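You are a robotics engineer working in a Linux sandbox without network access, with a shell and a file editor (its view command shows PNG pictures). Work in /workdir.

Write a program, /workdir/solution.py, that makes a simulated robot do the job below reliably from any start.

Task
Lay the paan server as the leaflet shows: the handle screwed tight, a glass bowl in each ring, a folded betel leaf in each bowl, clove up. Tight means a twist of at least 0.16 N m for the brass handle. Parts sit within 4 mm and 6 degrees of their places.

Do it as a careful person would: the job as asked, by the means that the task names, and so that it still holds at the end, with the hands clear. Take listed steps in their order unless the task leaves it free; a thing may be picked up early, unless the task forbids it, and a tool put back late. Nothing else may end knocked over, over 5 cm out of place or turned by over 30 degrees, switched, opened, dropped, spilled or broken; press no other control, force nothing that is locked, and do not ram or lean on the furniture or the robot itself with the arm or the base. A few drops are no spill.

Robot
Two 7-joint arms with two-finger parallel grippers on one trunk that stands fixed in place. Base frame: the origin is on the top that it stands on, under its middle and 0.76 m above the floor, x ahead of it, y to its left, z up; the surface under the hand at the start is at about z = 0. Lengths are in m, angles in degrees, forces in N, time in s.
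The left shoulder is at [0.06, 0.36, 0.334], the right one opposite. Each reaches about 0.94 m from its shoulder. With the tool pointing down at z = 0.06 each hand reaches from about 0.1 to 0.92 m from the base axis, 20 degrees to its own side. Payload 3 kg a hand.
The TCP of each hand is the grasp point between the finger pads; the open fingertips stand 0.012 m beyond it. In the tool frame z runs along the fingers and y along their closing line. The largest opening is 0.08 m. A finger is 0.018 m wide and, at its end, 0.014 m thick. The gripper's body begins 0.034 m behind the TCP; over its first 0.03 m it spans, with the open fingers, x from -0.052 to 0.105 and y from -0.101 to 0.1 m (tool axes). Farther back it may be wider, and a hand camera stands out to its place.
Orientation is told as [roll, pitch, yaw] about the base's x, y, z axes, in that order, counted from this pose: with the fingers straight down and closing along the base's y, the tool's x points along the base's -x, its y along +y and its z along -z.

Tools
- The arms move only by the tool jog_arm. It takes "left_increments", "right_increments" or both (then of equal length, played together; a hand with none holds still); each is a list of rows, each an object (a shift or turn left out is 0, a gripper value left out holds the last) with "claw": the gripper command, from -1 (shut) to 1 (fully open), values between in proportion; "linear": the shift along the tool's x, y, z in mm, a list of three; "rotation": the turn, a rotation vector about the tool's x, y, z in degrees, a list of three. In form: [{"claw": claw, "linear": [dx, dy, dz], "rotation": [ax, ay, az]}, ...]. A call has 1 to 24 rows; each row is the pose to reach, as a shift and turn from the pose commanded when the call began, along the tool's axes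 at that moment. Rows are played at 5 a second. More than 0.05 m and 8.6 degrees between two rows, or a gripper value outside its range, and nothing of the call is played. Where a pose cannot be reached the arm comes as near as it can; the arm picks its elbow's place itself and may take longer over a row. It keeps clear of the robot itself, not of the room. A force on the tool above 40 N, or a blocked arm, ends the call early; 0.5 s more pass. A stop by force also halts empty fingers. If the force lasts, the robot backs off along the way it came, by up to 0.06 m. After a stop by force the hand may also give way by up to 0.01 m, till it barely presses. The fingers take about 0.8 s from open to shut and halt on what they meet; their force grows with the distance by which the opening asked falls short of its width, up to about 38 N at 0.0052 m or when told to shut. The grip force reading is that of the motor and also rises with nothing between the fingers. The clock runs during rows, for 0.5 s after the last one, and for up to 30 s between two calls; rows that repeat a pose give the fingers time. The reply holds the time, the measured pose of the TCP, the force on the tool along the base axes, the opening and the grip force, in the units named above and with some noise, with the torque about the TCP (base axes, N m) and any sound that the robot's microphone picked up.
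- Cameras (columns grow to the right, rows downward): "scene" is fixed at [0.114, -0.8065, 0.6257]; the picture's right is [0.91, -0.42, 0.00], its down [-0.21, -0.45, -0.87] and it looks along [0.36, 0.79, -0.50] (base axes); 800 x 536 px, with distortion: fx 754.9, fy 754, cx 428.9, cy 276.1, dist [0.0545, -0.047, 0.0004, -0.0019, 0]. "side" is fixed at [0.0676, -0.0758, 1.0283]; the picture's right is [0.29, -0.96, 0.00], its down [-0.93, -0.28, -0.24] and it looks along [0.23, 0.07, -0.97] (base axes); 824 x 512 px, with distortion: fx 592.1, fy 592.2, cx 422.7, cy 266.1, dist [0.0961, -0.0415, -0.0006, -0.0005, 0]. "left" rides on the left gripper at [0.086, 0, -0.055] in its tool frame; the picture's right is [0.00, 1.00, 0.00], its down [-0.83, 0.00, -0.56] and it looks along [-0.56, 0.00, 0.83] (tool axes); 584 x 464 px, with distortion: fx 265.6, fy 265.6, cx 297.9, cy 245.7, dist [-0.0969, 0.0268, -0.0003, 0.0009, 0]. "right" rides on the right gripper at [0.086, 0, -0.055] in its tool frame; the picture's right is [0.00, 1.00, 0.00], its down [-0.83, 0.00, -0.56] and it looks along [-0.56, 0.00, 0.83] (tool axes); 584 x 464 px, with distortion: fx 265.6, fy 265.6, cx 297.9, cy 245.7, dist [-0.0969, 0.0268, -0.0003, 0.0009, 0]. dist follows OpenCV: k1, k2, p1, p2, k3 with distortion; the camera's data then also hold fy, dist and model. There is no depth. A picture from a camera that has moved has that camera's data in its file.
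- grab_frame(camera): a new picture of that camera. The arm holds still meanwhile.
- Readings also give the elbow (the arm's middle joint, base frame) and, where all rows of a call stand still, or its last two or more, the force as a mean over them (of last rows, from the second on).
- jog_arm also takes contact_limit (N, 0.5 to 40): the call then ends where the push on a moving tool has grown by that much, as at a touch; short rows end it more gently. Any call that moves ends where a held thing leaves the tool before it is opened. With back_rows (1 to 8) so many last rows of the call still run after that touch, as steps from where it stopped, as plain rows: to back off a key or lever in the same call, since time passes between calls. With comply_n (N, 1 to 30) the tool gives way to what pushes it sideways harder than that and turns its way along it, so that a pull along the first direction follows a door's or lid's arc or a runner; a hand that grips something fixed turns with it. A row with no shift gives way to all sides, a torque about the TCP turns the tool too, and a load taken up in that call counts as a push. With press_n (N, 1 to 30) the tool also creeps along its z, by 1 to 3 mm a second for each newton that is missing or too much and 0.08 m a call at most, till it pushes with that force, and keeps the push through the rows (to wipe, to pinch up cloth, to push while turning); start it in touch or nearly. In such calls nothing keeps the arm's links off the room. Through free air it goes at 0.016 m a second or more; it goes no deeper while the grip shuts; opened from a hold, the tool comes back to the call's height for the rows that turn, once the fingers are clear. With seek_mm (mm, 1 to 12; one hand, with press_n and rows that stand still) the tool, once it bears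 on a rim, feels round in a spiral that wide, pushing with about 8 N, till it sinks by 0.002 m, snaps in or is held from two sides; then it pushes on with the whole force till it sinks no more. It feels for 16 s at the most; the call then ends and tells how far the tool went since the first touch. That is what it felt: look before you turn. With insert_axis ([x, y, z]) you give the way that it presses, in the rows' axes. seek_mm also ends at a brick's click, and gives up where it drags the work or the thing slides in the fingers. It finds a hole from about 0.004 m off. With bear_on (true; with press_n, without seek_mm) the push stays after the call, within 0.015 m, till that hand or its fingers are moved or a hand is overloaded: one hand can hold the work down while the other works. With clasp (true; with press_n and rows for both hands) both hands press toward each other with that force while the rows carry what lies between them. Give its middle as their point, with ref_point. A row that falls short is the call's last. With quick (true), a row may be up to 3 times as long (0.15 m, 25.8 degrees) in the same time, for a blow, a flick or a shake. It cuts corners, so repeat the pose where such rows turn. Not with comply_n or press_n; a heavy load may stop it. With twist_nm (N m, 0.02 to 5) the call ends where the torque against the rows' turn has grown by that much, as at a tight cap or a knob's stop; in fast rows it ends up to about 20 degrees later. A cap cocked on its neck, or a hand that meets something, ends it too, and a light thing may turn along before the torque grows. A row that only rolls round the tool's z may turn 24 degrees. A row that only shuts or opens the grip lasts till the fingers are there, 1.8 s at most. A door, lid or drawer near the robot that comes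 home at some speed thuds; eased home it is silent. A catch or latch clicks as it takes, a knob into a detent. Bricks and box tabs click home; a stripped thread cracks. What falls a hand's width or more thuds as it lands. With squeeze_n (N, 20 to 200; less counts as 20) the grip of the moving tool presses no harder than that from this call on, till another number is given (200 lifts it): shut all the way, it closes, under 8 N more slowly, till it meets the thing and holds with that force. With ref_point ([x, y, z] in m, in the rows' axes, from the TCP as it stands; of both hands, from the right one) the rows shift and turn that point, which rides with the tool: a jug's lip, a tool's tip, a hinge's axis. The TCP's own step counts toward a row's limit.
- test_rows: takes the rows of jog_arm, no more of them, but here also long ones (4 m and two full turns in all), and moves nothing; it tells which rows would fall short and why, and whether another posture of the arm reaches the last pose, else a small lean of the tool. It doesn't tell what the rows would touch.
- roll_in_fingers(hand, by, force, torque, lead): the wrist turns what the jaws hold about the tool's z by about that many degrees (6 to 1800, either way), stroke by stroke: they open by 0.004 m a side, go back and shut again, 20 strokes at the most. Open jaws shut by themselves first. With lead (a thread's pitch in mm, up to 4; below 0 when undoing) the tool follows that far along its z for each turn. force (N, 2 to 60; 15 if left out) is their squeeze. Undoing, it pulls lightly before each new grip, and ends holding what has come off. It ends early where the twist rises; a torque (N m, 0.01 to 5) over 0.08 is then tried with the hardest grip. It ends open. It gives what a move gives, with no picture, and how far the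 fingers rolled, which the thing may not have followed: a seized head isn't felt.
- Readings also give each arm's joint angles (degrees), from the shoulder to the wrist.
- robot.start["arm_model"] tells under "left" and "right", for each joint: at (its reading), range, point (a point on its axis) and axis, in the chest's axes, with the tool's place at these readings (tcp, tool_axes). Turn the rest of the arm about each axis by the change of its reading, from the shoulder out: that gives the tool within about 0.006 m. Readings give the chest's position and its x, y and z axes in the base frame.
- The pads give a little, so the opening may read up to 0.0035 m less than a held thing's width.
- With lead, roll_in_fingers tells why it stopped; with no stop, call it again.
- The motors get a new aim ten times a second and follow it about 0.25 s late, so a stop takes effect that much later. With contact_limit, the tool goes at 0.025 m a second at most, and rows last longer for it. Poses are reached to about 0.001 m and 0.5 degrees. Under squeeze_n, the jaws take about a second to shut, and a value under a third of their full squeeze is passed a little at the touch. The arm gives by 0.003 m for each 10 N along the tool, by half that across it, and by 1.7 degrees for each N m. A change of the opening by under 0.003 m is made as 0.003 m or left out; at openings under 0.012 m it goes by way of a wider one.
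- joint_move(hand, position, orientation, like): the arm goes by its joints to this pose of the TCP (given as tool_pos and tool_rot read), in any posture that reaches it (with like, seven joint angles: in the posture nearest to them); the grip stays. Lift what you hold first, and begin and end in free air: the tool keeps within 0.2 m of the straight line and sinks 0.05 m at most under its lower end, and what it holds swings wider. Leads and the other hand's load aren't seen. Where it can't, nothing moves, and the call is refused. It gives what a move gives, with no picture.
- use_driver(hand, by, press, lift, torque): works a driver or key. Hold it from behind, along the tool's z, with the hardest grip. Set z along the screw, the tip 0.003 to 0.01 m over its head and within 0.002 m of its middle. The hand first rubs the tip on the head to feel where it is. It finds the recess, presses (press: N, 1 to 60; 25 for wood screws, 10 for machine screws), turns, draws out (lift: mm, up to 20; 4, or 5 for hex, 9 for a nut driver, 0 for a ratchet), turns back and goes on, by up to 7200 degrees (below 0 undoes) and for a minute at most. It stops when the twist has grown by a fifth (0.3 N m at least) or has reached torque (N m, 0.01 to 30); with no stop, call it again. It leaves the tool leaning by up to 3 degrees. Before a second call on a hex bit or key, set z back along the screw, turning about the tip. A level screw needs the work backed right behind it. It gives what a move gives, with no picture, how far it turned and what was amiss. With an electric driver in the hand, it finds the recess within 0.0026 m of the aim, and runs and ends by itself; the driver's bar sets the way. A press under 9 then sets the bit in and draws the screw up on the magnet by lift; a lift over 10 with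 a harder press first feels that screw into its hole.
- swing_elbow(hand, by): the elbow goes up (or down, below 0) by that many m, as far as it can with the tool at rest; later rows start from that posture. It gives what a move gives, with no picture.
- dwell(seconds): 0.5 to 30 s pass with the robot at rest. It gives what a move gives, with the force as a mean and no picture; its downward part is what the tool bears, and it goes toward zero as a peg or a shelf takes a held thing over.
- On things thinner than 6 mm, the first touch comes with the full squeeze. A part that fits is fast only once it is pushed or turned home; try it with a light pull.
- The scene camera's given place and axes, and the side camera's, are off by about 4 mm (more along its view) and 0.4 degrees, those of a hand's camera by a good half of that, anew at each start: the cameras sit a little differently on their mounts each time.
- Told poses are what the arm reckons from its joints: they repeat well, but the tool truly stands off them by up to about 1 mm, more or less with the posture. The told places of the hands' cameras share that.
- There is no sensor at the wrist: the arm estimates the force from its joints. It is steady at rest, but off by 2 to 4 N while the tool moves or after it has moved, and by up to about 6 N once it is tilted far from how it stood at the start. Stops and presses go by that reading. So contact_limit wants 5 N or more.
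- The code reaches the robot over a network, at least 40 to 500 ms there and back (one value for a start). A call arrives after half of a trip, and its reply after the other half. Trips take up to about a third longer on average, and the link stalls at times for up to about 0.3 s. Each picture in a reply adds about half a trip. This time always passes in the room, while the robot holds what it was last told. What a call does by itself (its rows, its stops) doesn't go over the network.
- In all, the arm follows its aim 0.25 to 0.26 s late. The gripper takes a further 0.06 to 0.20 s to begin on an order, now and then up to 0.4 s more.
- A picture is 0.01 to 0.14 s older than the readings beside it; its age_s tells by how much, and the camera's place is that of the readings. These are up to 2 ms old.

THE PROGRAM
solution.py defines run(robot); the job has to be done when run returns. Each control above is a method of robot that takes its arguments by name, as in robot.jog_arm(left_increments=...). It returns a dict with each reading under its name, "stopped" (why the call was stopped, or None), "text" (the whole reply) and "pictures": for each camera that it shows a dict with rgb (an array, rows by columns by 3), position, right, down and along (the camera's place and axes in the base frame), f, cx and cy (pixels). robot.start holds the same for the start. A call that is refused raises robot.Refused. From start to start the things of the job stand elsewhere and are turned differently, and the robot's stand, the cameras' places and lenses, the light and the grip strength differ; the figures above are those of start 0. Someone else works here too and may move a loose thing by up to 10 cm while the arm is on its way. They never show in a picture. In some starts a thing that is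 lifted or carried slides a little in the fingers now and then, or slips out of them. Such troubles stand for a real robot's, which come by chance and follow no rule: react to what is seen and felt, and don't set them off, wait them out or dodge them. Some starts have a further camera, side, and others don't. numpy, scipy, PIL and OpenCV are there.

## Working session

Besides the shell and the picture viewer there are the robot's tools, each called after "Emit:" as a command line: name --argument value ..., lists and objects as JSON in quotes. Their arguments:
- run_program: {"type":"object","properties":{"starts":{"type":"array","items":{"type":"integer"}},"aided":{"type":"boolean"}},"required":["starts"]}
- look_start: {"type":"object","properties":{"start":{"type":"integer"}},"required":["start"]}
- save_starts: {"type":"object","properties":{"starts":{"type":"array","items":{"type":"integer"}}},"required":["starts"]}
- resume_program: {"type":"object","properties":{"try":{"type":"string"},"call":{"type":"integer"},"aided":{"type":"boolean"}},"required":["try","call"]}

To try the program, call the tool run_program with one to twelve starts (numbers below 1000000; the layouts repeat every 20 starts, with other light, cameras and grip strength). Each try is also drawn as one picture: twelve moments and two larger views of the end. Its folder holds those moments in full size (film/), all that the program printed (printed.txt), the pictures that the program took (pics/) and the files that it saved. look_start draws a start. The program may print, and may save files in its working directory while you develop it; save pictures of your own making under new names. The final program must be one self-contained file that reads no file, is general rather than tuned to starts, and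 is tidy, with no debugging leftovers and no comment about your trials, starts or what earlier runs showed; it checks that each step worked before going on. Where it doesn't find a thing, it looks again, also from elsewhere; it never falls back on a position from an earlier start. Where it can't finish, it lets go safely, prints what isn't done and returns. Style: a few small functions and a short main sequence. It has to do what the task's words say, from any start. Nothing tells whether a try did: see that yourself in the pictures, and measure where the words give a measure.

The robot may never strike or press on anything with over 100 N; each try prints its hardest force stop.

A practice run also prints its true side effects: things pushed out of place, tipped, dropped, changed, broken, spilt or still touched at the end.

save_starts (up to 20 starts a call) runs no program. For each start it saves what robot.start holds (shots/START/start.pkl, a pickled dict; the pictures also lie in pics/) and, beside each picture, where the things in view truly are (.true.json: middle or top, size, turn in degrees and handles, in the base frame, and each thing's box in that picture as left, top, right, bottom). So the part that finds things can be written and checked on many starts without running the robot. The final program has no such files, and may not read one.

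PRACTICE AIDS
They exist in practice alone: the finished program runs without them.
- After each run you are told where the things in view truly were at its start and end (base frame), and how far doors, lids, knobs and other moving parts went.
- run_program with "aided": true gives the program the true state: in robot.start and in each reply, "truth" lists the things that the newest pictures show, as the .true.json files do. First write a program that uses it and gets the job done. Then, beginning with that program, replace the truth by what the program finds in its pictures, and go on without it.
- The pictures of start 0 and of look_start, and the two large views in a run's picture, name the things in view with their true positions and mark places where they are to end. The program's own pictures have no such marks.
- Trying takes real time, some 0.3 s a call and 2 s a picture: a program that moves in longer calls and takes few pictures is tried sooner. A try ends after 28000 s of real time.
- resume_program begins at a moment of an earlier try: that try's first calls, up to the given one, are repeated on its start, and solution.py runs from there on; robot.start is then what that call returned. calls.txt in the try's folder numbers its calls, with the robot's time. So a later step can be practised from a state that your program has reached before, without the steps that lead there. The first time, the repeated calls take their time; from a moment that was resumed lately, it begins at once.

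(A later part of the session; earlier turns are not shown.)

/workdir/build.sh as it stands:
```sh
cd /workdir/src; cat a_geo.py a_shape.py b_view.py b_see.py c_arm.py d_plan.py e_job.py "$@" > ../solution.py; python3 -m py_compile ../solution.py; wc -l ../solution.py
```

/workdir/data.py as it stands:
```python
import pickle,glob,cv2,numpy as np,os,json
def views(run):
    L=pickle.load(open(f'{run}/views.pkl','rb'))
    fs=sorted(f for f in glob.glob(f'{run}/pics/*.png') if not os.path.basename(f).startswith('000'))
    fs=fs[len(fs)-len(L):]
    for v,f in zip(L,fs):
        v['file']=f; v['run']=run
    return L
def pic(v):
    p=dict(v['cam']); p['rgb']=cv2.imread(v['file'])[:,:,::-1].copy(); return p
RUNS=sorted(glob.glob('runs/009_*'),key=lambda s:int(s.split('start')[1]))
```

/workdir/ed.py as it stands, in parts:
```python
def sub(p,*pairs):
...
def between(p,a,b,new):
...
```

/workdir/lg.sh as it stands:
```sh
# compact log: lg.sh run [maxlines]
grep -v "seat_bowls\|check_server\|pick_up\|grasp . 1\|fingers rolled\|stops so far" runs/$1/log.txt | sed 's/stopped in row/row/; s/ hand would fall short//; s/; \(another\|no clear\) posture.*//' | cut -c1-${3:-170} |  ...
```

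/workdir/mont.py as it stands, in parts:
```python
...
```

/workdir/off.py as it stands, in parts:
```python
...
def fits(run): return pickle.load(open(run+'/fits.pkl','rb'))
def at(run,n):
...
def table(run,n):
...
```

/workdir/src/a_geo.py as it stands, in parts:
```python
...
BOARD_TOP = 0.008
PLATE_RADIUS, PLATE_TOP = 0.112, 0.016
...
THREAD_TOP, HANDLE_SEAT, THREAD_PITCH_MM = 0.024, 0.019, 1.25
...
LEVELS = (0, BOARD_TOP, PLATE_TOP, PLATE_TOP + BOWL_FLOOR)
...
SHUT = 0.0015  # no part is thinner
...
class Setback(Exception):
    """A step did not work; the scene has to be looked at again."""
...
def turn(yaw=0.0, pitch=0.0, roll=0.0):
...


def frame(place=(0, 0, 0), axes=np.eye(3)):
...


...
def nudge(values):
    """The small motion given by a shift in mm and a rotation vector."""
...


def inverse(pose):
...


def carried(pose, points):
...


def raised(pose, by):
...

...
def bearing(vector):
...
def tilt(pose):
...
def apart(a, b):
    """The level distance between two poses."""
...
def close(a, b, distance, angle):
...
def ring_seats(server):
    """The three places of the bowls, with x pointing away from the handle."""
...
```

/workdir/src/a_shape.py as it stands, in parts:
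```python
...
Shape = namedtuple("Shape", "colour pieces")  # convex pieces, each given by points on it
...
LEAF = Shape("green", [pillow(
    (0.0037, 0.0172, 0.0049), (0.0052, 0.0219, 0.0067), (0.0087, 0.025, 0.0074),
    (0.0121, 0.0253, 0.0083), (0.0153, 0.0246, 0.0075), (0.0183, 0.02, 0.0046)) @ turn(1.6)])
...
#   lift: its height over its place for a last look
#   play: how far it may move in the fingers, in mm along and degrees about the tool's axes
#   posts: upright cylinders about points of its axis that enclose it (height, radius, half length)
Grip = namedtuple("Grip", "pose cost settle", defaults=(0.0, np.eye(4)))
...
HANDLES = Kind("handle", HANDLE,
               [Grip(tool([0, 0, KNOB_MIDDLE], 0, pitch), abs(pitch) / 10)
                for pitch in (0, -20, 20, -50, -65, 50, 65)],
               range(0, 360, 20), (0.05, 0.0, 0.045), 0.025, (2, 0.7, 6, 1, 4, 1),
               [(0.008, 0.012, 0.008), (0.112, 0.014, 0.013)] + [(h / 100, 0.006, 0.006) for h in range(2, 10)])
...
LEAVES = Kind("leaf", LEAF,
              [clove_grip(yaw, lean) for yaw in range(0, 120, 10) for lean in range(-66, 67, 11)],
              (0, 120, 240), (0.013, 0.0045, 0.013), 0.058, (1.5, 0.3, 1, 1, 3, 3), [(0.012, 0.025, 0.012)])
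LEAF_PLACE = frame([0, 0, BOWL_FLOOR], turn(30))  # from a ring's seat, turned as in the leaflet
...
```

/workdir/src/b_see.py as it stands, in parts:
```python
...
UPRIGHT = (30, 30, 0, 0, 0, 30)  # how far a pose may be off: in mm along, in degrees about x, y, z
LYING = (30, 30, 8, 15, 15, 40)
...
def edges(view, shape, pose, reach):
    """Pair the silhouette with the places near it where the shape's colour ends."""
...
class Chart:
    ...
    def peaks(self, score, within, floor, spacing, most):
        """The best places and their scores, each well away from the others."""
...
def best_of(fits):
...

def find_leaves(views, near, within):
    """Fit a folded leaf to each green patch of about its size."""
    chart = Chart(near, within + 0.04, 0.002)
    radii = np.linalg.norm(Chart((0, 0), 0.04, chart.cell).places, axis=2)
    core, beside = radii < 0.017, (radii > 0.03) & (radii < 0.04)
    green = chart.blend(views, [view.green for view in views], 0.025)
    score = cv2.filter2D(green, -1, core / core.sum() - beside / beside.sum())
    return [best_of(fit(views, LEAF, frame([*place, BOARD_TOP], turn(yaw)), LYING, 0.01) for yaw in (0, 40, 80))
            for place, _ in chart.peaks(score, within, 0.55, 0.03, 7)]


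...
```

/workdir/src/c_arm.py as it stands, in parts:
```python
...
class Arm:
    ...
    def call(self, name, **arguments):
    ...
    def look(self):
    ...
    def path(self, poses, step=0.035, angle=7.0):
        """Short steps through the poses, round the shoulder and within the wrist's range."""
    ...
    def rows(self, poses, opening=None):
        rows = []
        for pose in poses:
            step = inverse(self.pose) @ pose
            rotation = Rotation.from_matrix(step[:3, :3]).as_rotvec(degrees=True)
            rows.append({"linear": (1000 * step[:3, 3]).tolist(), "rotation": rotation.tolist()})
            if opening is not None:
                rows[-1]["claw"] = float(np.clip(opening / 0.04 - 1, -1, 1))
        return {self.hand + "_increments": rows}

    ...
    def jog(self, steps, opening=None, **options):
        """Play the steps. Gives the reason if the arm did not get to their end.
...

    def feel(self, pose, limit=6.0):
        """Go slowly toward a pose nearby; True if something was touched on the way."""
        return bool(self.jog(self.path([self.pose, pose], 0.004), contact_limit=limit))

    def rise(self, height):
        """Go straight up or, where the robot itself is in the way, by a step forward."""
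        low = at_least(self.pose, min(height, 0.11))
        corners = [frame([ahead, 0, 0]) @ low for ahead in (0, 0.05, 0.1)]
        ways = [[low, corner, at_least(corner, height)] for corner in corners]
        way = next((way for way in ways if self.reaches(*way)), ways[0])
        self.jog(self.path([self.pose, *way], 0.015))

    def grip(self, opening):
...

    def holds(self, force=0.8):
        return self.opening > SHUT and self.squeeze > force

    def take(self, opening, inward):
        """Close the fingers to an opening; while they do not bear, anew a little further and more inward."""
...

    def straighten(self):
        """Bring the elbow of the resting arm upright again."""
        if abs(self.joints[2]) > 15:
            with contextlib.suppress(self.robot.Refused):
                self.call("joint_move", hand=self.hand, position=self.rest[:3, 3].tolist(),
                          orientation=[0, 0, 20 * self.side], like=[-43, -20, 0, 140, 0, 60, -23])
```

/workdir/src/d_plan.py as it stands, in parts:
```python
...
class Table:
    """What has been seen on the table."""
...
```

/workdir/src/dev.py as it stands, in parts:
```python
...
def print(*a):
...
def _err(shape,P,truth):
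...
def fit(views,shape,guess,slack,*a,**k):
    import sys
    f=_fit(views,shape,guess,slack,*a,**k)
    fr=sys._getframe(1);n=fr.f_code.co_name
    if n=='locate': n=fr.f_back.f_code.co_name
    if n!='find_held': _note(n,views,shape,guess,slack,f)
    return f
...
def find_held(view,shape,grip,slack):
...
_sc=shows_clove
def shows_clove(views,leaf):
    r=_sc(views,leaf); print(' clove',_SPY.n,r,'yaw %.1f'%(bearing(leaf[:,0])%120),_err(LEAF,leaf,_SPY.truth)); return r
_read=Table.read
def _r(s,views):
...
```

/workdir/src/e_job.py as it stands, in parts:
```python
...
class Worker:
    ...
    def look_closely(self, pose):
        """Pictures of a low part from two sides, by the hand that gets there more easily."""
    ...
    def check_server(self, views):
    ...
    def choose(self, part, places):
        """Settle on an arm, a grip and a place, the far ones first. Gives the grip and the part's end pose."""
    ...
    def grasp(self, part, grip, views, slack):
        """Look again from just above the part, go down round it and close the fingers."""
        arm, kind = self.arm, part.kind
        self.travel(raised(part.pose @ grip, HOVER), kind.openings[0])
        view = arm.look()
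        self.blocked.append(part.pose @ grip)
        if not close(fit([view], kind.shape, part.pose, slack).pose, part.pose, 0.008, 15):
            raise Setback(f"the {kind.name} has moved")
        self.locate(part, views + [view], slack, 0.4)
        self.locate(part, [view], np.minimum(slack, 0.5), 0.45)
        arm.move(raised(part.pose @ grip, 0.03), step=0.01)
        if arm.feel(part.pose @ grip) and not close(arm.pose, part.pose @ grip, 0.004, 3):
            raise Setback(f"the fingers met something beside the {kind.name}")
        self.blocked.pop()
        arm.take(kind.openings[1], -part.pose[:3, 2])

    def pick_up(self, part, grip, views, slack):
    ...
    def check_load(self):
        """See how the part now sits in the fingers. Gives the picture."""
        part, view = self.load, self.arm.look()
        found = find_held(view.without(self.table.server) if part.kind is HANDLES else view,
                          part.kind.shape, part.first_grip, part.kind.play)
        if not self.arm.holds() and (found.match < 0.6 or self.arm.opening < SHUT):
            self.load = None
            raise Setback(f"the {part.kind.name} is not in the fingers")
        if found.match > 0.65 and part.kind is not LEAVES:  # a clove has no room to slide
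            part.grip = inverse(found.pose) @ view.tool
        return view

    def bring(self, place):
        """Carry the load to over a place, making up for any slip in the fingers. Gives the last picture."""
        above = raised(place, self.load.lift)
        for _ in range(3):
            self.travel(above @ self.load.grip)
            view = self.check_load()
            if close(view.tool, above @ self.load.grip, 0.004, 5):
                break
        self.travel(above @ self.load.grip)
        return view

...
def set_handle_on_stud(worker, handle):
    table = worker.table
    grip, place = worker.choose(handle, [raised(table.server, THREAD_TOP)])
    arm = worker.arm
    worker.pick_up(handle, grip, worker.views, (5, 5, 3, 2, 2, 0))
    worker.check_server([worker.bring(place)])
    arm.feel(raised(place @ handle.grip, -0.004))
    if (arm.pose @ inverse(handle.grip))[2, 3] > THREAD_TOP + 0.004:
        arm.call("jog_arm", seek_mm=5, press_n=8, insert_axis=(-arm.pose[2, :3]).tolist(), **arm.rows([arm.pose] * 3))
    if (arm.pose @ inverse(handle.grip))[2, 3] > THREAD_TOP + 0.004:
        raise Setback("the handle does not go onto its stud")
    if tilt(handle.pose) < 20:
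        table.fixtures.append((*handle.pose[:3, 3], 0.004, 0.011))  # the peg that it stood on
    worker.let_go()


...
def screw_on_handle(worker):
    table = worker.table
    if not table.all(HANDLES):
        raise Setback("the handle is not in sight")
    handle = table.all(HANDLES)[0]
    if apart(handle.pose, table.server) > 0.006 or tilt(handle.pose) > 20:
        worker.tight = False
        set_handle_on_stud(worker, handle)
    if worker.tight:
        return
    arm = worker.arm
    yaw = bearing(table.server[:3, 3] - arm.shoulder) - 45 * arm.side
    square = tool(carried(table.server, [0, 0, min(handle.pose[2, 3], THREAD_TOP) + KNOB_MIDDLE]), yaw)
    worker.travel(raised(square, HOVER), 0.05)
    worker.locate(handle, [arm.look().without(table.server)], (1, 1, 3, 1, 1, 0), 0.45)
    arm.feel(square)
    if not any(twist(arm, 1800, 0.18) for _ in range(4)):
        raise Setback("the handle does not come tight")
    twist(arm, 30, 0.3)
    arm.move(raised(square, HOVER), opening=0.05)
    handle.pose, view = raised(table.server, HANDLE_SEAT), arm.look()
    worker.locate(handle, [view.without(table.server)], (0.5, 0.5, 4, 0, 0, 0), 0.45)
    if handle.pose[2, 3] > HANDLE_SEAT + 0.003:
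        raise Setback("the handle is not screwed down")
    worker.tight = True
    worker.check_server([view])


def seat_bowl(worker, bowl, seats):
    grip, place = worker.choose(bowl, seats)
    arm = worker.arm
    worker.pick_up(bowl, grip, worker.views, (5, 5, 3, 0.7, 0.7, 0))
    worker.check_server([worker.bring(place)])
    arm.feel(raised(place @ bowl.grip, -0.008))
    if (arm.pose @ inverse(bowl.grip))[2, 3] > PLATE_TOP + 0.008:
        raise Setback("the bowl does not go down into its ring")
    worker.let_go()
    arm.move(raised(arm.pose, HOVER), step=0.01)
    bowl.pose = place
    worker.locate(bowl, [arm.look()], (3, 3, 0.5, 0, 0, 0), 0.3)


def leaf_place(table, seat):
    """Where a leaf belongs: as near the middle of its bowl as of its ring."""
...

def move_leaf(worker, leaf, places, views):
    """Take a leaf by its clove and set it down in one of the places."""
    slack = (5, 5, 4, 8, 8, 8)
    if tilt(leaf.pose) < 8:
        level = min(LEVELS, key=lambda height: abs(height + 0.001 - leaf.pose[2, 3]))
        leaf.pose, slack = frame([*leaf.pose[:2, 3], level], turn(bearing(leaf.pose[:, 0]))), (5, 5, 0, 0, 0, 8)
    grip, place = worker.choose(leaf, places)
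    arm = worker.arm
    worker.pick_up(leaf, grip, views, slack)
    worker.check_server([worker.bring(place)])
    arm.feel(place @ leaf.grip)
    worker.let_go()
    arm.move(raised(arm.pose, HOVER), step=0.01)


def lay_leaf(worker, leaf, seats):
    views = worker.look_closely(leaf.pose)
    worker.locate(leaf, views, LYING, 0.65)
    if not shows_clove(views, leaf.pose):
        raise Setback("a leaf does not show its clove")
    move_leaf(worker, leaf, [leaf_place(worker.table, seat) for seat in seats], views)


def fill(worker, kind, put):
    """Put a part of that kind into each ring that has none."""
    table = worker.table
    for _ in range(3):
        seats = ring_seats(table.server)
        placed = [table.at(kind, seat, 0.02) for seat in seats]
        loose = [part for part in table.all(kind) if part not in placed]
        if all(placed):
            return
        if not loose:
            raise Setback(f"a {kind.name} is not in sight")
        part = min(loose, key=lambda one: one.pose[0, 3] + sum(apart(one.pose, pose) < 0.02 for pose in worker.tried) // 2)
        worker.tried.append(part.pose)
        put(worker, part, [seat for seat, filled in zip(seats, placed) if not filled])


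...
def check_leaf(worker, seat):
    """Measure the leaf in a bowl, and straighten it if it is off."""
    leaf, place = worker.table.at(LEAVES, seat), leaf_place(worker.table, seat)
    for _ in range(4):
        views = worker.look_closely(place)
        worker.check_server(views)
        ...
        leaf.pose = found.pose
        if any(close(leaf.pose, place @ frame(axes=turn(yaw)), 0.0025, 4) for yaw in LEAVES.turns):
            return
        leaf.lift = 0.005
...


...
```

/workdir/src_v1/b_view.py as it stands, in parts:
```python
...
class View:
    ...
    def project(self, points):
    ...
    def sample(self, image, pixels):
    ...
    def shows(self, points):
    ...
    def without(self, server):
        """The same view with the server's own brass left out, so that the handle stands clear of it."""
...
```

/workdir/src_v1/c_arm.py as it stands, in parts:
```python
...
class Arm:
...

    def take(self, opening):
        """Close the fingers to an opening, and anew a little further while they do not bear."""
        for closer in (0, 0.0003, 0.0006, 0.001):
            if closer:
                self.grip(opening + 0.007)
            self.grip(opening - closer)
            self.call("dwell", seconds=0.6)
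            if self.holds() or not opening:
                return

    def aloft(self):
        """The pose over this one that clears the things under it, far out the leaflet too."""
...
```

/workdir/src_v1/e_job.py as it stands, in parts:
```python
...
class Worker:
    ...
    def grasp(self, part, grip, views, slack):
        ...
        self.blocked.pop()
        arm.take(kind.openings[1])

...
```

View /workdir/v/a.png

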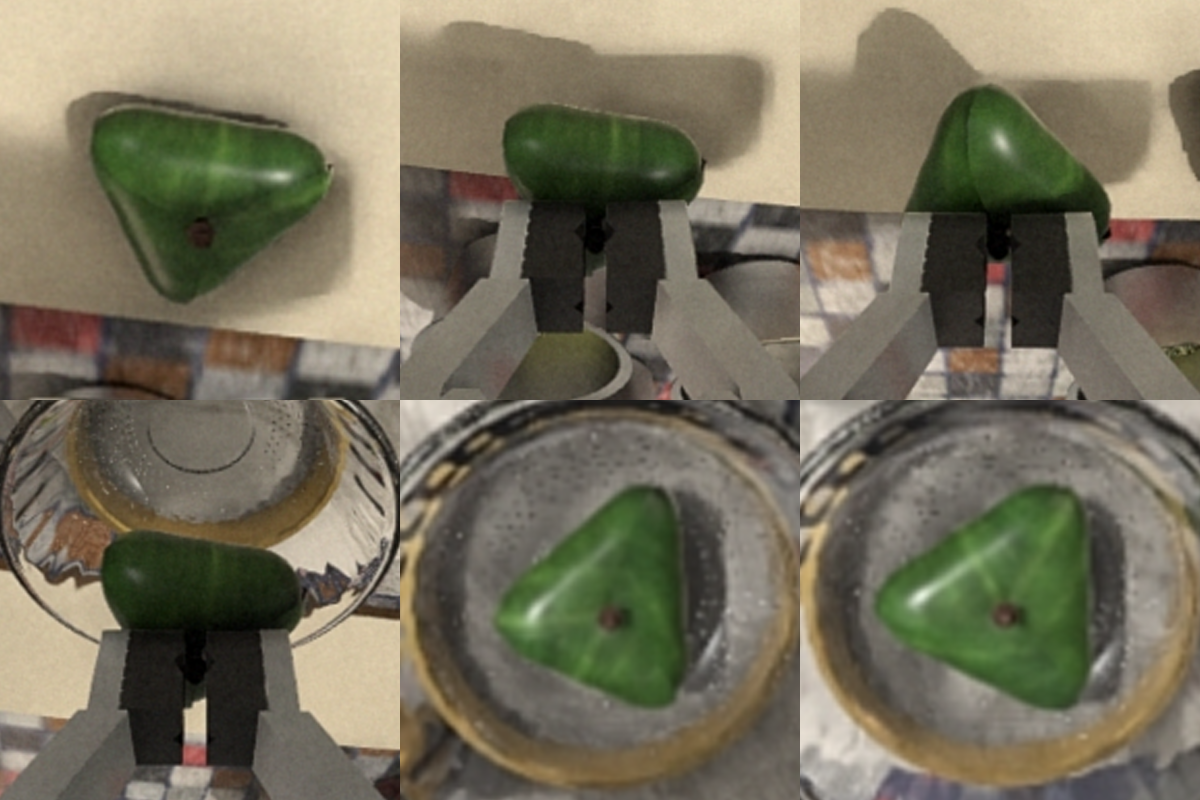

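```bash
cd /workdir; cat > dent.py <<'EOF'
from off import *
import re
def measure(W,P):
    P=frame([*P[:2,3],min(LEVELS,key=lambda h:abs(h+.001-P[2,3]))],turn(bearing(P[:,0])))
    x=np.zeros(7)
    def sh(x): return Shape('green',[LEAF.pieces[0]@np.array([[1+x[3]/100,x[5]/100,0],[x[5]/100,1+x[4]/100,0],[0,0,1]])])
    po=lambda x:P@nudge([x[0],x[1],x[6],0,0,x[2]])
    for reach in (0.006,0.003,0.001):
        E=[edges(w,sh(x),po(x),reach) for w in W]
        x=least_squares(lambda x:np.concatenate([(w.project(carried(po(x),sh(x).pieces[0]))@o[k].T).max(0)-(p[k]*o[k]).sum(1) for w,(_,p,o,k) in zip(W,E)]+[x*0.03]),x,loss='soft_l1').x
    return np.linalg.eigvalsh([[x[3],x[5]],[x[5],x[4]]]).round(0),po(x)
for run in sys.argv[1:]:
    run='runs/'+run;V=views(run);o=run[5:]+':'
    for l in open(run+'/log.txt'):
        if m:=re.match(r' clove (\d+) \w+ yaw ([\d.]+) leaf \[(.*?)\] t([\d.]+).* T(\d+)',l) or re.match(r' clove (\d+) \w+ yaw ([\d.]+) leaf \[(.*?)\] t(([\d]+))',l):
            if int(m[5])>12: continue
            W=[at(run,c) for c in [v['call'] for v in V if v['call']<=int(m[1])][-2:]]
            e,P=measure(W,frame(np.array(m[3].split(),float)/1000,turn(float(m[2]))))
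            o+=' {%d,%d: %d %d}'%(*P[:2,3]*1000,*e)
        elif m:=re.match(r' grip (\d+) . (0.00[3-6]\d*) -> (\S+) (\S+)',l): o+=' %.1f>%.1f/%s'%(float(m[2])*1000,float(m[3])*1000,m[4])
        elif m:=re.match(r' grip (\d+) . 0.013 -> \S+ \S+ \[ *(\S+) +(\S+)',l): o+=' to(%d,%d)\n   '%(float(m[2])*1000,float(m[3])*1000)
    print(o)
EOF
python3 dent.py 021_start26 022_start32 022_start43 022_start41 022_start33; ls runs/00[2-8]*/printed.txt; grep -il "broken" runs/00*/printed.txt
```

```text
021_start26: 4.6>4.7/2.1 to(345,5)
    {269,-202: -1 0} 4.6>4.4/1.9 to(258,57)
    {346,-213: -1 -1} 4.6>4.4/2.0 to(261,-50)
    {356,3: 0 1} {260,56: 0 1} 4.6>4.9/1.3 to(259,59)
    {260,59: 0 1} {261,-49: -1 2}
022_start32: 4.5>5.0/2.1 to(287,106)
    {266,-120: 0 0} 4.5>4.8/2.6 to(383,53)
    {351,-137: 0 0} 4.5>4.8/1.1 to(290,-2)
    {385,53: 1 2} {287,105: 0 1} 4.5>4.5/1.4 4.2>4.5/3.2 to(288,108)
    {288,106: 0 1} {288,-4: 1 2} 4.5>4.8/1.6 to(290,-1)
    {290,-1: 0 2}
022_start43: {210,-124: -1 0} 4.5>4.9/2.3 to(272,152)
    {321,-46: -2 2} 4.5>4.7/1.9 to(368,105)
    4.5>4.7/2.0 to(275,52)
    {368,106: 0 2} {278,161: -1 1} 4.5>4.9/2.8 to(275,161)
    {274,162: -1 1} {275,53: -1 2}
022_start41: 4.5>4.5/0.6 to(221,60)
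    {264,-182: -2 -1} 4.5>4.6/2.7 to(316,5)
    {339,-194: -1 -1} 4.5>5.1/0.1 4.2>4.5/1.6 3.9>4.2/1.2 3.6>3.5/1.0 to(222,-49)
    {316,5: -2 0} 4.5>4.6/3.0 to(315,5)
    {315,4: -3 0} 4.5>5.0/2.0 to(315,4)
    {316,4: -3 0} {221,60: 0 1} {220,-49: -15 -1} {315,3: -2 0} {221,60: -1 0} {220,-49: -14 -1} {315,3: -2 -1} 4.5>4.5/3.6 to(317,4)
    {316,4: -3 -1} {221,60: 0 0} {220,-49: -13 -1} {316,4: -2 -1} {221,60: 0 1} {220,-49: -14 -1}
022_start33: 4.5>4.8/2.0 to(215,51)
    {324,-191: -1 -1} 4.5>4.8/1.9 to(316,4)
    {435,-51: 0 3} 4.5>4.8/0.7 4.2>4.1/2.5 to(221,-47)
    {316,4: -1 0} 4.5>5.4/0.0 4.2>4.1/2.3 to(316,5)
    {315,5: -3 1} 4.5>5.4/0.1 to(317,4)
    {316,4: -2 1} 4.5>5.4/0.1 4.2>4.1/2.8 to(316,5)
    {315,5: -2 1} 4.5>4.4/3.4 to(317,5)
   
runs/002_start0/printed.txt
runs/003_start0/printed.txt
runs/004_start0/printed.txt
runs/005_start0/printed.txt
runs/006_start0/printed.txt
runs/007_start0/printed.txt
runs/008_start0/printed.txt
```

```bash
cd /workdir; python3 - <<'EOF'
from ed import *
sub('c_arm.py','''        rows = []
        for pose in poses:
            step = inverse(self.pose) @ pose
            rotation = Rotation.from_matrix(step[:3, :3]).as_rotvec(degrees=True)
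''','''        rows, rotation = [], np.zeros(3)
        for pose in poses:
            step = inverse(self.pose) @ pose
            rotation, before = Rotation.from_matrix(step[:3, :3]).as_rotvec(degrees=True), rotation
            if np.linalg.norm(rotation - before) > 180:  # go on past half a turn
                rotation *= 1 - 360 / np.linalg.norm(rotation)
''')
between('c_arm.py','    def feel(self','    def rise(self','''    def feel(self, pose, enough=0.004):
        """Go slowly toward a pose nearby till something is touched; True if the tool got near enough.

        The force reading drifts, so a touch that comes too early has to be felt three times.
        """
        for _ in range(3):
            self.jog(self.path([self.pose, pose], 0.004), contact_limit=6)
            if close(self.pose, pose, enough, 3):
                return True
        return False

''')
between('c_arm.py','    def holds(self','    def straighten(','''    def take(self, opening):
        """Close the fingers to an opening, and anew while they halt before it without bearing."""
        for attempt in range(5):
            if attempt:
                self.grip(opening + 0.007)
            self.grip(opening - 0.00005 * attempt)
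            self.call("dwell", seconds=0.6)
            if self.squeeze > 1.2 or self.opening < opening + 0.00045:
                return

''')
sub('b_see.py','''def shows_clove(''','''def shows_leaf(view, leaf):
    """Whether the picture is green where a leaf at that pose has its body."""
    points = carried(leaf, LEAF.pieces[0] * 0.6)
    green = view.sample(view.green, view.project(points))[view.shows(points)] > 0.3
    return green.sum() > 0.6 * len(green)


def shows_clove(''')
sub('a_shape.py','(1.5, 0.3, 1, 1, 3, 3)','None','''about the tool's axes
''','''about the tool's axes, if at all
''')
between('e_job.py','        part, view = self.load, self.arm.look()','    def bring(self','''        part, view = self.load, self.arm.look()
        if self.arm.opening < SHUT or part.kind is LEAVES and not shows_leaf(view, view.tool @ inverse(part.grip)):
            self.load = None
            raise Setback(f"the {part.kind.name} is not in the fingers")
        if part.kind.play:
            found = find_held(view.without(self.table.server) if part.kind is HANDLES else view,
                              part.kind.shape, part.first_grip, part.kind.play)
            if found.match > 0.65:
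                part.grip = inverse(found.pose) @ view.tool
        return view

''')
sub('e_job.py','arm.take(kind.openings[1], -part.pose[:3, 2])','arm.take(kind.openings[1])',
'if arm.feel(part.pose @ grip) and not close(arm.pose, part.pose @ grip, 0.004, 3):','if not arm.feel(part.pose @ grip, 0.0025):',
'''    arm.feel(raised(place @ handle.grip, -0.004))
    if (arm.pose @ inverse(handle.grip))[2, 3] > THREAD_TOP + 0.004:
        arm.call(''','''    if not arm.feel(raised(place @ handle.grip, -0.004), 0.008):
        arm.call(''',
'''    arm.feel(raised(place @ bowl.grip, -0.008))
    if (arm.pose @ inverse(bowl.grip))[2, 3] > PLATE_TOP + 0.008:
''','''    if not arm.feel(raised(place @ bowl.grip, -0.008), 0.015):
''',
'''    arm.feel(square)
''','''    if not arm.feel(square):
        raise Setback("the fingers do not get round the handle")
''',
'''    arm.feel(place @ leaf.grip)
''','''    if not arm.feel(place @ leaf.grip):
        raise Setback("the leaf does not go down into its bowl")
''')
between('e_job.py','    slack = (5, 5, 4, 8, 8, 8)','    worker.check_server([worker.bring(place)])\n    if not arm.feel(place @ leaf','''    grip, place = worker.choose(leaf, places)
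    arm = worker.arm
    worker.pick_up(leaf, grip, views, (5, 5, 4, 8, 8, 8) if tilt(leaf.pose) > 1 else (5, 5, 0, 0, 0, 8))
''')
between('e_job.py','def lay_leaf(','def fill(','''def lay_leaf(worker, leaf, seats):
    views = inspect_leaf(worker, leaf)
    move_leaf(worker, leaf, [leaf_place(worker.table, seat) for seat in seats], views)


''')
sub('e_job.py','def move_leaf(','''def inspect_leaf(worker, leaf):
    """Find out from nearby how a leaf lies. Gives the pictures."""
    views = worker.look_closely(leaf.pose)
    found = fit_leaf(views, leaf.pose)
    if found.match < 0.6:
        raise Setback("a leaf is not where it was expected")
    if not shows_clove(views, found.pose):
        raise Setback("a leaf does not show its clove")
    leaf.pose = found.pose
    return views


def move_leaf(''')
between('e_job.py','    leaf, place = worker.table.at(LEAVES, seat), leaf_place','        if any(close(leaf.pose','''    leaf = worker.table.at(LEAVES, seat)
    for _ in range(4):
        views = inspect_leaf(worker, leaf)
        worker.check_server(views)
        place = leaf_place(worker.table, min(ring_seats(worker.table.server), key=lambda one: apart(one, seat)))
''')
sub('b_see.py','''def find_leaves(''','''def fit_leaf(views, guess):
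    """A leaf near that pose. If it is about level, it lies flat on one of the known surfaces."""
    found = best_of(fit(views, LEAF, guess @ frame(axes=turn(yaw)), LYING, 0.01) for yaw in (0, 40, -40))
    if tilt(found.pose) > 12:
        return found
    x, y, z = carried(found.pose, [0, 0, 0.012]) - [0, 0, 0.013]
    level = min(LEVELS, key=lambda height: abs(height - z))
    return fit(views, LEAF, frame([x, y, level], turn(bearing(found.pose[:, 0]))), UPRIGHT)


def find_leaves(''','''    return [best_of(fit(views, LEAF, frame([*place, BOARD_TOP], turn(yaw)), LYING, 0.01) for yaw in (0, 40, 80))
            for place, _ in chart.peaks(score, within, 0.55, 0.03, 7)]''','''    return [fit_leaf(views, frame([*place, BOARD_TOP])) for place, _ in chart.peaks(score, within, 0.55, 0.03, 7)]''')
sub('dev.py','_read=Table.read','''_sl=shows_leaf
def shows_leaf(view,leaf):
    p=carried(leaf, LEAF.pieces[0] * 0.6);g=view.sample(view.green, view.project(p))[view.shows(p)] > 0.3
    print(' green',_SPY.n,len(g),'%.2f'%g.mean(),_err(LEAF,leaf,_SPY.truth)); return _sl(view,leaf)
_read=Table.read''',"    if n!='find_held'","    if n not in('find_held','fit_leaf')")
EOF
cat > t16.py <<'EOF'
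from off import *
for run in sys.argv[1:]:
    run='runs/'+run;o=run[5:]
    for f in fits(run):
        if f['who']=='held' and f['shape']==3:
            w=at(run,f['n'])
            def g(leaf):
                p=carried(leaf, LEAF.pieces[0] * 0.6);g=w.sample(w.green, w.project(p))[w.shows(p)] > 0.3;return len(g),g.mean()
            o+=' %d:%.2f'%g(f['guess'])
    print(o)
    V=views(run)
    for v in V:
        pass
    import re
    o=''
    for l in open(run+'/log.txt'):
        if m:=re.match(r' clove (\d+) \w+ yaw ([\d.]+) leaf \[(.*?)\] t([\d.]+).* T(\d+)',l):
            W=[at(run,c) for c in [v['call'] for v in V if v['call']<=int(m[1])][-2:]]
            f=fit_leaf(W,frame(np.array(m[3].split(),float)/1000+[.003,.003,0],turn(float(m[2])+25)))
            o+=' m%.2f/z%.0f/t%.0f(%s)%s'%(f.match,f.pose[2,3]*1000,tilt(f.pose),m[5],'' if shows_clove(W,f.pose) else 'NOCLOVE')
    print(o)
EOF
python3 t16.py 021_start26 022_start32 022_start43 022_start41 022_start33; sh build.sh dev.py
```

```text
021_start26 216:0.80 216:0.66 110:1.00 110:1.00 137:1.00 137:1.00 140:0.23 142:1.00
 m0.91/z5/t32(32) m0.92/z5/t32(32) m1.00/z8/t0(0) m1.00/z8/t0(0) m0.93/z22/t0(0) m1.00/z22/t0(0) m1.00/z22/t0(0) m0.96/z22/t0(0)
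022_start32 216:0.99 216:1.00 101:1.00 98:1.00 139:1.00 138:1.00 138:0.53 97:0.84 96:0.39 94:1.00
 m0.97/z4/t32(31) m1.00/z8/t0(0) m1.00/z8/t0(0) m1.00/z16/t0(0) m0.81/z16/t0(0) m0.82/z16/t0(0) m1.00/z16/t0(0) m1.00/z22/t0(0)
022_start43 61:1.00 43:1.00 139:0.99 136:1.00 167:1.00 167:1.00 137:0.38 139:0.90
 m0.98/z8/t0(0) m0.95/z8/t0(0) m0.97/z8/t25(26) m1.00/z22/t0(0) m1.00/z22/t0(0) m1.00/z22/t0(0) m1.00/z22/t0(0)
022_start41 101:1.00 103:0.80 101:1.00 102:1.00 139:1.00 137:1.00 101:0.52 101:0.41 103:0.45 101:0.41 102:0.28 103:0.42
 m0.97/z6/t19(21) m1.00/z8/t0(0) m1.00/z8/t0(0) m0.94/z22/t0(0) m0.94/z22/t0(0) m0.93/z22/t0(0) m1.00/z22/t0(0) m0.90/z22/t21(0)NOCLOVE m0.93/z22/t0(0) m1.00/z22/t0(0) m0.96/z22/t18(0)NOCLOVE m0.90/z22/t0(0) m0.92/z22/t0(0) m1.00/z22/t0(0) m0.93/z21/t19(0)NOCLOVE m0.93/z22/t0(0) m1.00/z22/t0(0) m0.94/z23/t20(0)NOCLOVE
022_start33 216:0.88 216:0.52 142:1.00 144:1.00 94:1.00 94:1.00 140:0.31 141:0.47 142:0.94 143:0.51 141:0.33 141:0.64 141:0.82 141:0.64
 m0.94/z6/t24(24) m1.00/z8/t0(0) m0.83/z0/t0(0) m0.91/z22/t0(0) m0.92/z22/t0(0) m0.93/z22/t0(0) m0.91/z22/t0(0)
1304 ../solution.py
```

```bash
cd /workdir && cat build.sh && wc -l src/*.py && cat src/a_geo.py src/a_shape.py
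```

```text
cd /workdir/src; cat a_geo.py a_shape.py b_view.py b_see.py c_arm.py d_plan.py e_job.py "$@" > ../solution.py; python3 -m py_compile ../solution.py; wc -l ../solution.py
  133 src/a_geo.py
   84 src/a_shape.py
  246 src/b_see.py
   87 src/b_view.py
  158 src/c_arm.py
   47 src/collect.py
  157 src/d_plan.py
   83 src/dev.py
  356 src/e_job.py
    3 src/res.py
   58 src/x1.py
   24 src/x2.py
 1436 total
"""Lay the paan server: screw on the handle, seat three bowls, put a leaf in each.

Lengths are in m and angles in degrees. A pose is a 4 x 4 matrix in the base frame;
a part's own frame has its origin under its middle and z along its upright axis.
"""
import contextlib
import copy
import heapq
import itertools
from collections import namedtuple

import cv2
import numpy as np
from scipy import ndimage, signal
from scipy.optimize import least_squares
from scipy.spatial.transform import Rotation

# Sizes of the things.
BOARD_TOP = 0.008
PLATE_RADIUS, PLATE_TOP = 0.112, 0.016
RING_SPREAD, RING_RADIUS, RING_FOOT, RING_TOP = 0.063, 0.0426, 0.018, 0.0323
THREAD_TOP, HANDLE_SEAT, THREAD_PITCH_MM = 0.024, 0.019, 1.25
HANDLE_LENGTH, KNOB_MIDDLE = 0.125, 0.112
RIM_RADIUS, RIM_HEIGHT, BOWL_SLANT, BOWL_FLOOR = 0.0462, 0.053, 12.5, 0.006
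CUP_RADIUS, CUP_HEIGHT = 0.035, 0.04
LEAF_TOP, CLOVE_HEAD = 0.019, 0.0225
LEVELS = (0, BOARD_TOP, PLATE_TOP, PLATE_TOP + BOWL_FLOOR)

# The hand: its axes when it points down, and its camera in the tool frame.
DOWN = np.diag([-1.0, 1.0, -1.0])
SHUT = 0.0015  # no part is thinner
CAMERA_AT = np.array([0.086, 0.0, -0.055])
CAMERA_ALONG = np.array([-0.563, 0.0, 0.826])


class Setback(Exception):
    """A step did not work; the scene has to be looked at again."""


# ---------------------------------------------------------------- geometry

def turn(yaw=0.0, pitch=0.0, roll=0.0):
    return Rotation.from_euler("xyz", [roll, pitch, yaw], degrees=True).as_matrix()


def frame(place=(0, 0, 0), axes=np.eye(3)):
    pose = np.eye(4)
    pose[:3, :3], pose[:3, 3] = axes, place
    return pose


def tool(place, yaw=0.0, pitch=0.0, roll=0.0):
    return frame(place, turn(yaw, pitch, roll) @ DOWN)


def nudge(values):
    """The small motion given by a shift in mm and a rotation vector."""
    values = np.asarray(values, float)
    return frame(values[:3] / 1000, cv2.Rodrigues(np.radians(values[3:]))[0])


def inverse(pose):
    return np.linalg.inv(pose)


def carried(pose, points):
    return np.asarray(points) @ pose[:3, :3].T + pose[:3, 3]


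def raised(pose, by):
    return frame(pose[:3, 3] + [0, 0, by], pose[:3, :3])


def at_least(pose, height):
    return raised(pose, max(0.0, height - pose[2, 3]))


def backed(pose, height):
    """A tool pose drawn back along its fingers, but not too flatly, till it is that high."""
    slant = -pose[:2, 2] / max(-pose[2, 2], 2 * np.linalg.norm(pose[:2, 2]))
    return frame(np.r_[slant, 1] * max(0.0, height - pose[2, 3])) @ pose


def wrap(angle, period=360):
    return (angle + period / 2) % period - period / 2


def bearing(vector):
    return np.degrees(np.arctan2(vector[1], vector[0]))


def tilt(pose):
    return np.degrees(np.arccos(np.clip(pose[2, 2], -1, 1)))


def apart(a, b):
    """The level distance between two poses."""
    return np.linalg.norm(a[:2, 3] - b[:2, 3])


def gap(a, b):
    """The distance and the angle between two poses."""
    cosine = (np.trace(a[:3, :3].T @ b[:3, :3]) - 1) / 2
    return np.linalg.norm(a[:3, 3] - b[:3, 3]), np.degrees(np.arccos(np.clip(cosine, -1, 1)))


def close(a, b, distance, angle):
    return bool(np.all(np.array(gap(a, b)) <= [distance, angle]))


def circle(radius, height=0.0, count=24):
    angles = np.arange(count) * 2 * np.pi / count
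    return np.c_[radius * np.cos(angles), radius * np.sin(angles), np.full(count, height)]


def block(xs, ys, zs, step=0.012):
    """Points over the faces of a box."""
    sides = [np.linspace(a, b, int(abs(b - a) / step) + 2) for a, b in (xs, ys, zs)]
    points = np.array(list(itertools.product(*sides)))
    ends = np.array([xs, ys, zs]).T
    return points[(np.isclose(points, ends[0]) | np.isclose(points, ends[1])).any(1)]


def ring_seats(server):
    """The three places of the bowls, with x pointing away from the handle."""
    seat = frame([RING_SPREAD, 0, PLATE_TOP])
    return [server @ frame(axes=turn(yaw)) @ seat for yaw in (0, 120, 240)]


def aimed(point, distance, yaw, pitch):
    """The tool pose whose camera looks at a point from that far away."""
    axes = turn(yaw, pitch) @ DOWN
    return frame(point - axes @ (CAMERA_AT + distance * CAMERA_ALONG), axes)


# ---------------------------------------------------------------- shapes

Shape = namedtuple("Shape", "colour pieces")  # convex pieces, each given by points on it


def lathe(*profile, count=32):
    return np.vstack([circle(radius, height, count) for radius, height in profile])


def pillow(*levels):
    """A stack of rounded triangles, each by its height, its corners' reach and their rounding."""
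    ways = circle(1, 0, 36) @ turn(5)
    corners = circle(1, 0, 3)[np.argmax(ways @ circle(1, 0, 3).T, 1)]
    return np.vstack([corners * (reach - rounding) + ways * rounding + [0, 0, height]
                      for height, reach, rounding in levels])


def finger(opening):
    """The corners of a finger's convex pieces, in the tool frame."""
    sections = [(0.012, 0.009, 0, 0.014), (-0.009, 0.010, 0, 0.017), (-0.034, 0.012, 0.002, 0.031)]
    corners = [[(x, opening / 2 + y, z) for x in (-half, half) for y in (inner, outer)]
               for z, half, inner, outer in sections]
    return [np.array(a + b) for a, b in zip(corners, corners[1:])]


RING = lathe((RING_RADIUS, RING_FOOT - PLATE_TOP), (RING_RADIUS, RING_TOP - PLATE_TOP), count=48)
SERVER = Shape("brass", [carried(seat, RING) for seat in ring_seats(np.eye(4))])
HANDLE = Shape("brass", [
    lathe((0.0116, 0), (0.0117, 0.0165), (0.005, 0.022)),
    lathe((0.005, 0.022), (0.0036, 0.097)),
    lathe((0.0036, 0.097), (0.0135, 0.1022), (0.0136, 0.1215), (0.006, HANDLE_LENGTH))])
BOWL = Shape("shade", [circle(RIM_RADIUS, RIM_HEIGHT, 120)])
LEAF = Shape("green", [pillow(
    (0.0037, 0.0172, 0.0049), (0.0052, 0.0219, 0.0067), (0.0087, 0.025, 0.0074),
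    (0.0121, 0.0253, 0.0083), (0.0153, 0.0246, 0.0075), (0.0183, 0.02, 0.0046)) @ turn(1.6)])
HAND = np.vstack([block((-0.02, 0.02), (-0.101, 0.101), (-0.11, -0.034)),
                  block((-0.052, 0.106), (-0.016, 0.016), (-0.09, -0.046)),
                  lathe(*[(0.05, -back) for back in np.arange(0.11, 0.28, 0.04)], count=12)])
WRIST = lathe((0.03, -0.055), (0.055, -0.03), (0.062, 0), (0.045, 0.045), count=12)


def finger_points(opening):
    """Points along the edges of both fingers, in the tool frame."""
    one = np.vstack([np.linspace(piece[:4], piece[4:], 4).reshape(-1, 3) for piece in finger(opening)])
    return np.r_[one, one * [1, -1, 1]]


def clove_grip(yaw, lean):
    """A pinch on the clove's head. Fingers that lean take it near their corner, which keeps them off the leaf."""
    sine, cosine = np.sin(np.radians(lean)), np.cos(np.radians(lean))
    aside = np.sign(lean) * 0.009 - (0.0044 - 0.0033 * cosine) / sine if lean else 0.0
    grip = tool([0, 0, CLOVE_HEAD], yaw, lean) @ frame([aside, 0, -0.0087])
    back = 0.47 * lean * (abs(lean) > 30)  # a bowl has no room for all of a steep lean; the leaf settles by itself
    settle = frame([0, 0, 0.0003 * abs(back)], turn(yaw, -back) @ turn(-yaw))
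    return Grip(grip, abs(lean) / 10, settle)


# How each kind of part is handled.
#   grips: tool poses in the part's frame, each with a cost and with the part's pose, from its place, when let go
#   turns: yaws that leave it looking the same; openings: to go round it, to hold it and to let it go
#   lift: its height over its place for a last look
#   play: how far it may move in the fingers, in mm along and degrees about the tool's axes, if at all
#   posts: upright cylinders about points of its axis that enclose it (height, radius, half length)
Grip = namedtuple("Grip", "pose cost settle", defaults=(0.0, np.eye(4)))
Kind = namedtuple("Kind", "name shape grips turns openings lift play posts")
HANDLES = Kind("handle", HANDLE,
               [Grip(tool([0, 0, KNOB_MIDDLE], 0, pitch), abs(pitch) / 10)
                for pitch in (0, -20, 20, -50, -65, 50, 65)],
               range(0, 360, 20), (0.05, 0.0, 0.045), 0.025, (2, 0.7, 6, 1, 4, 1),
               [(0.008, 0.012, 0.008), (0.112, 0.014, 0.013)] + [(h / 100, 0.006, 0.006) for h in range(2, 10)])
BOWLS = Kind("bowl", BOWL,
             [Grip(tool([0, -0.0435 * side, 0.043], 0, 0, BOWL_SLANT * side)) for side in (1, -1)],
             range(0, 360, 15), (0.03, 0.0, 0.024), 0.035, (0.7, 0.4, 6, 1, 1.3, 0.7),
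             [(0.008, 0.037, 0.008), (0.035, 0.048, 0.019)])
LEAVES = Kind("leaf", LEAF,
              [clove_grip(yaw, lean) for yaw in range(0, 120, 10) for lean in range(-66, 67, 11)],
              (0, 120, 240), (0.013, 0.0045, 0.013), 0.058, None, [(0.012, 0.025, 0.012)])
LEAF_PLACE = frame([0, 0, BOWL_FLOOR], turn(30))  # from a ring's seat, turned as in the leaflet
OVER_ALL = 0.18  # a height at which the empty hand clears the handle
SURVEY_HEIGHT = 0.33  # one at which it clears the leaflet too
LIFT = 0.03  # how far a part is raised before it is carried
HOVER = 0.047  # the hand's height over a grip for a last look
```

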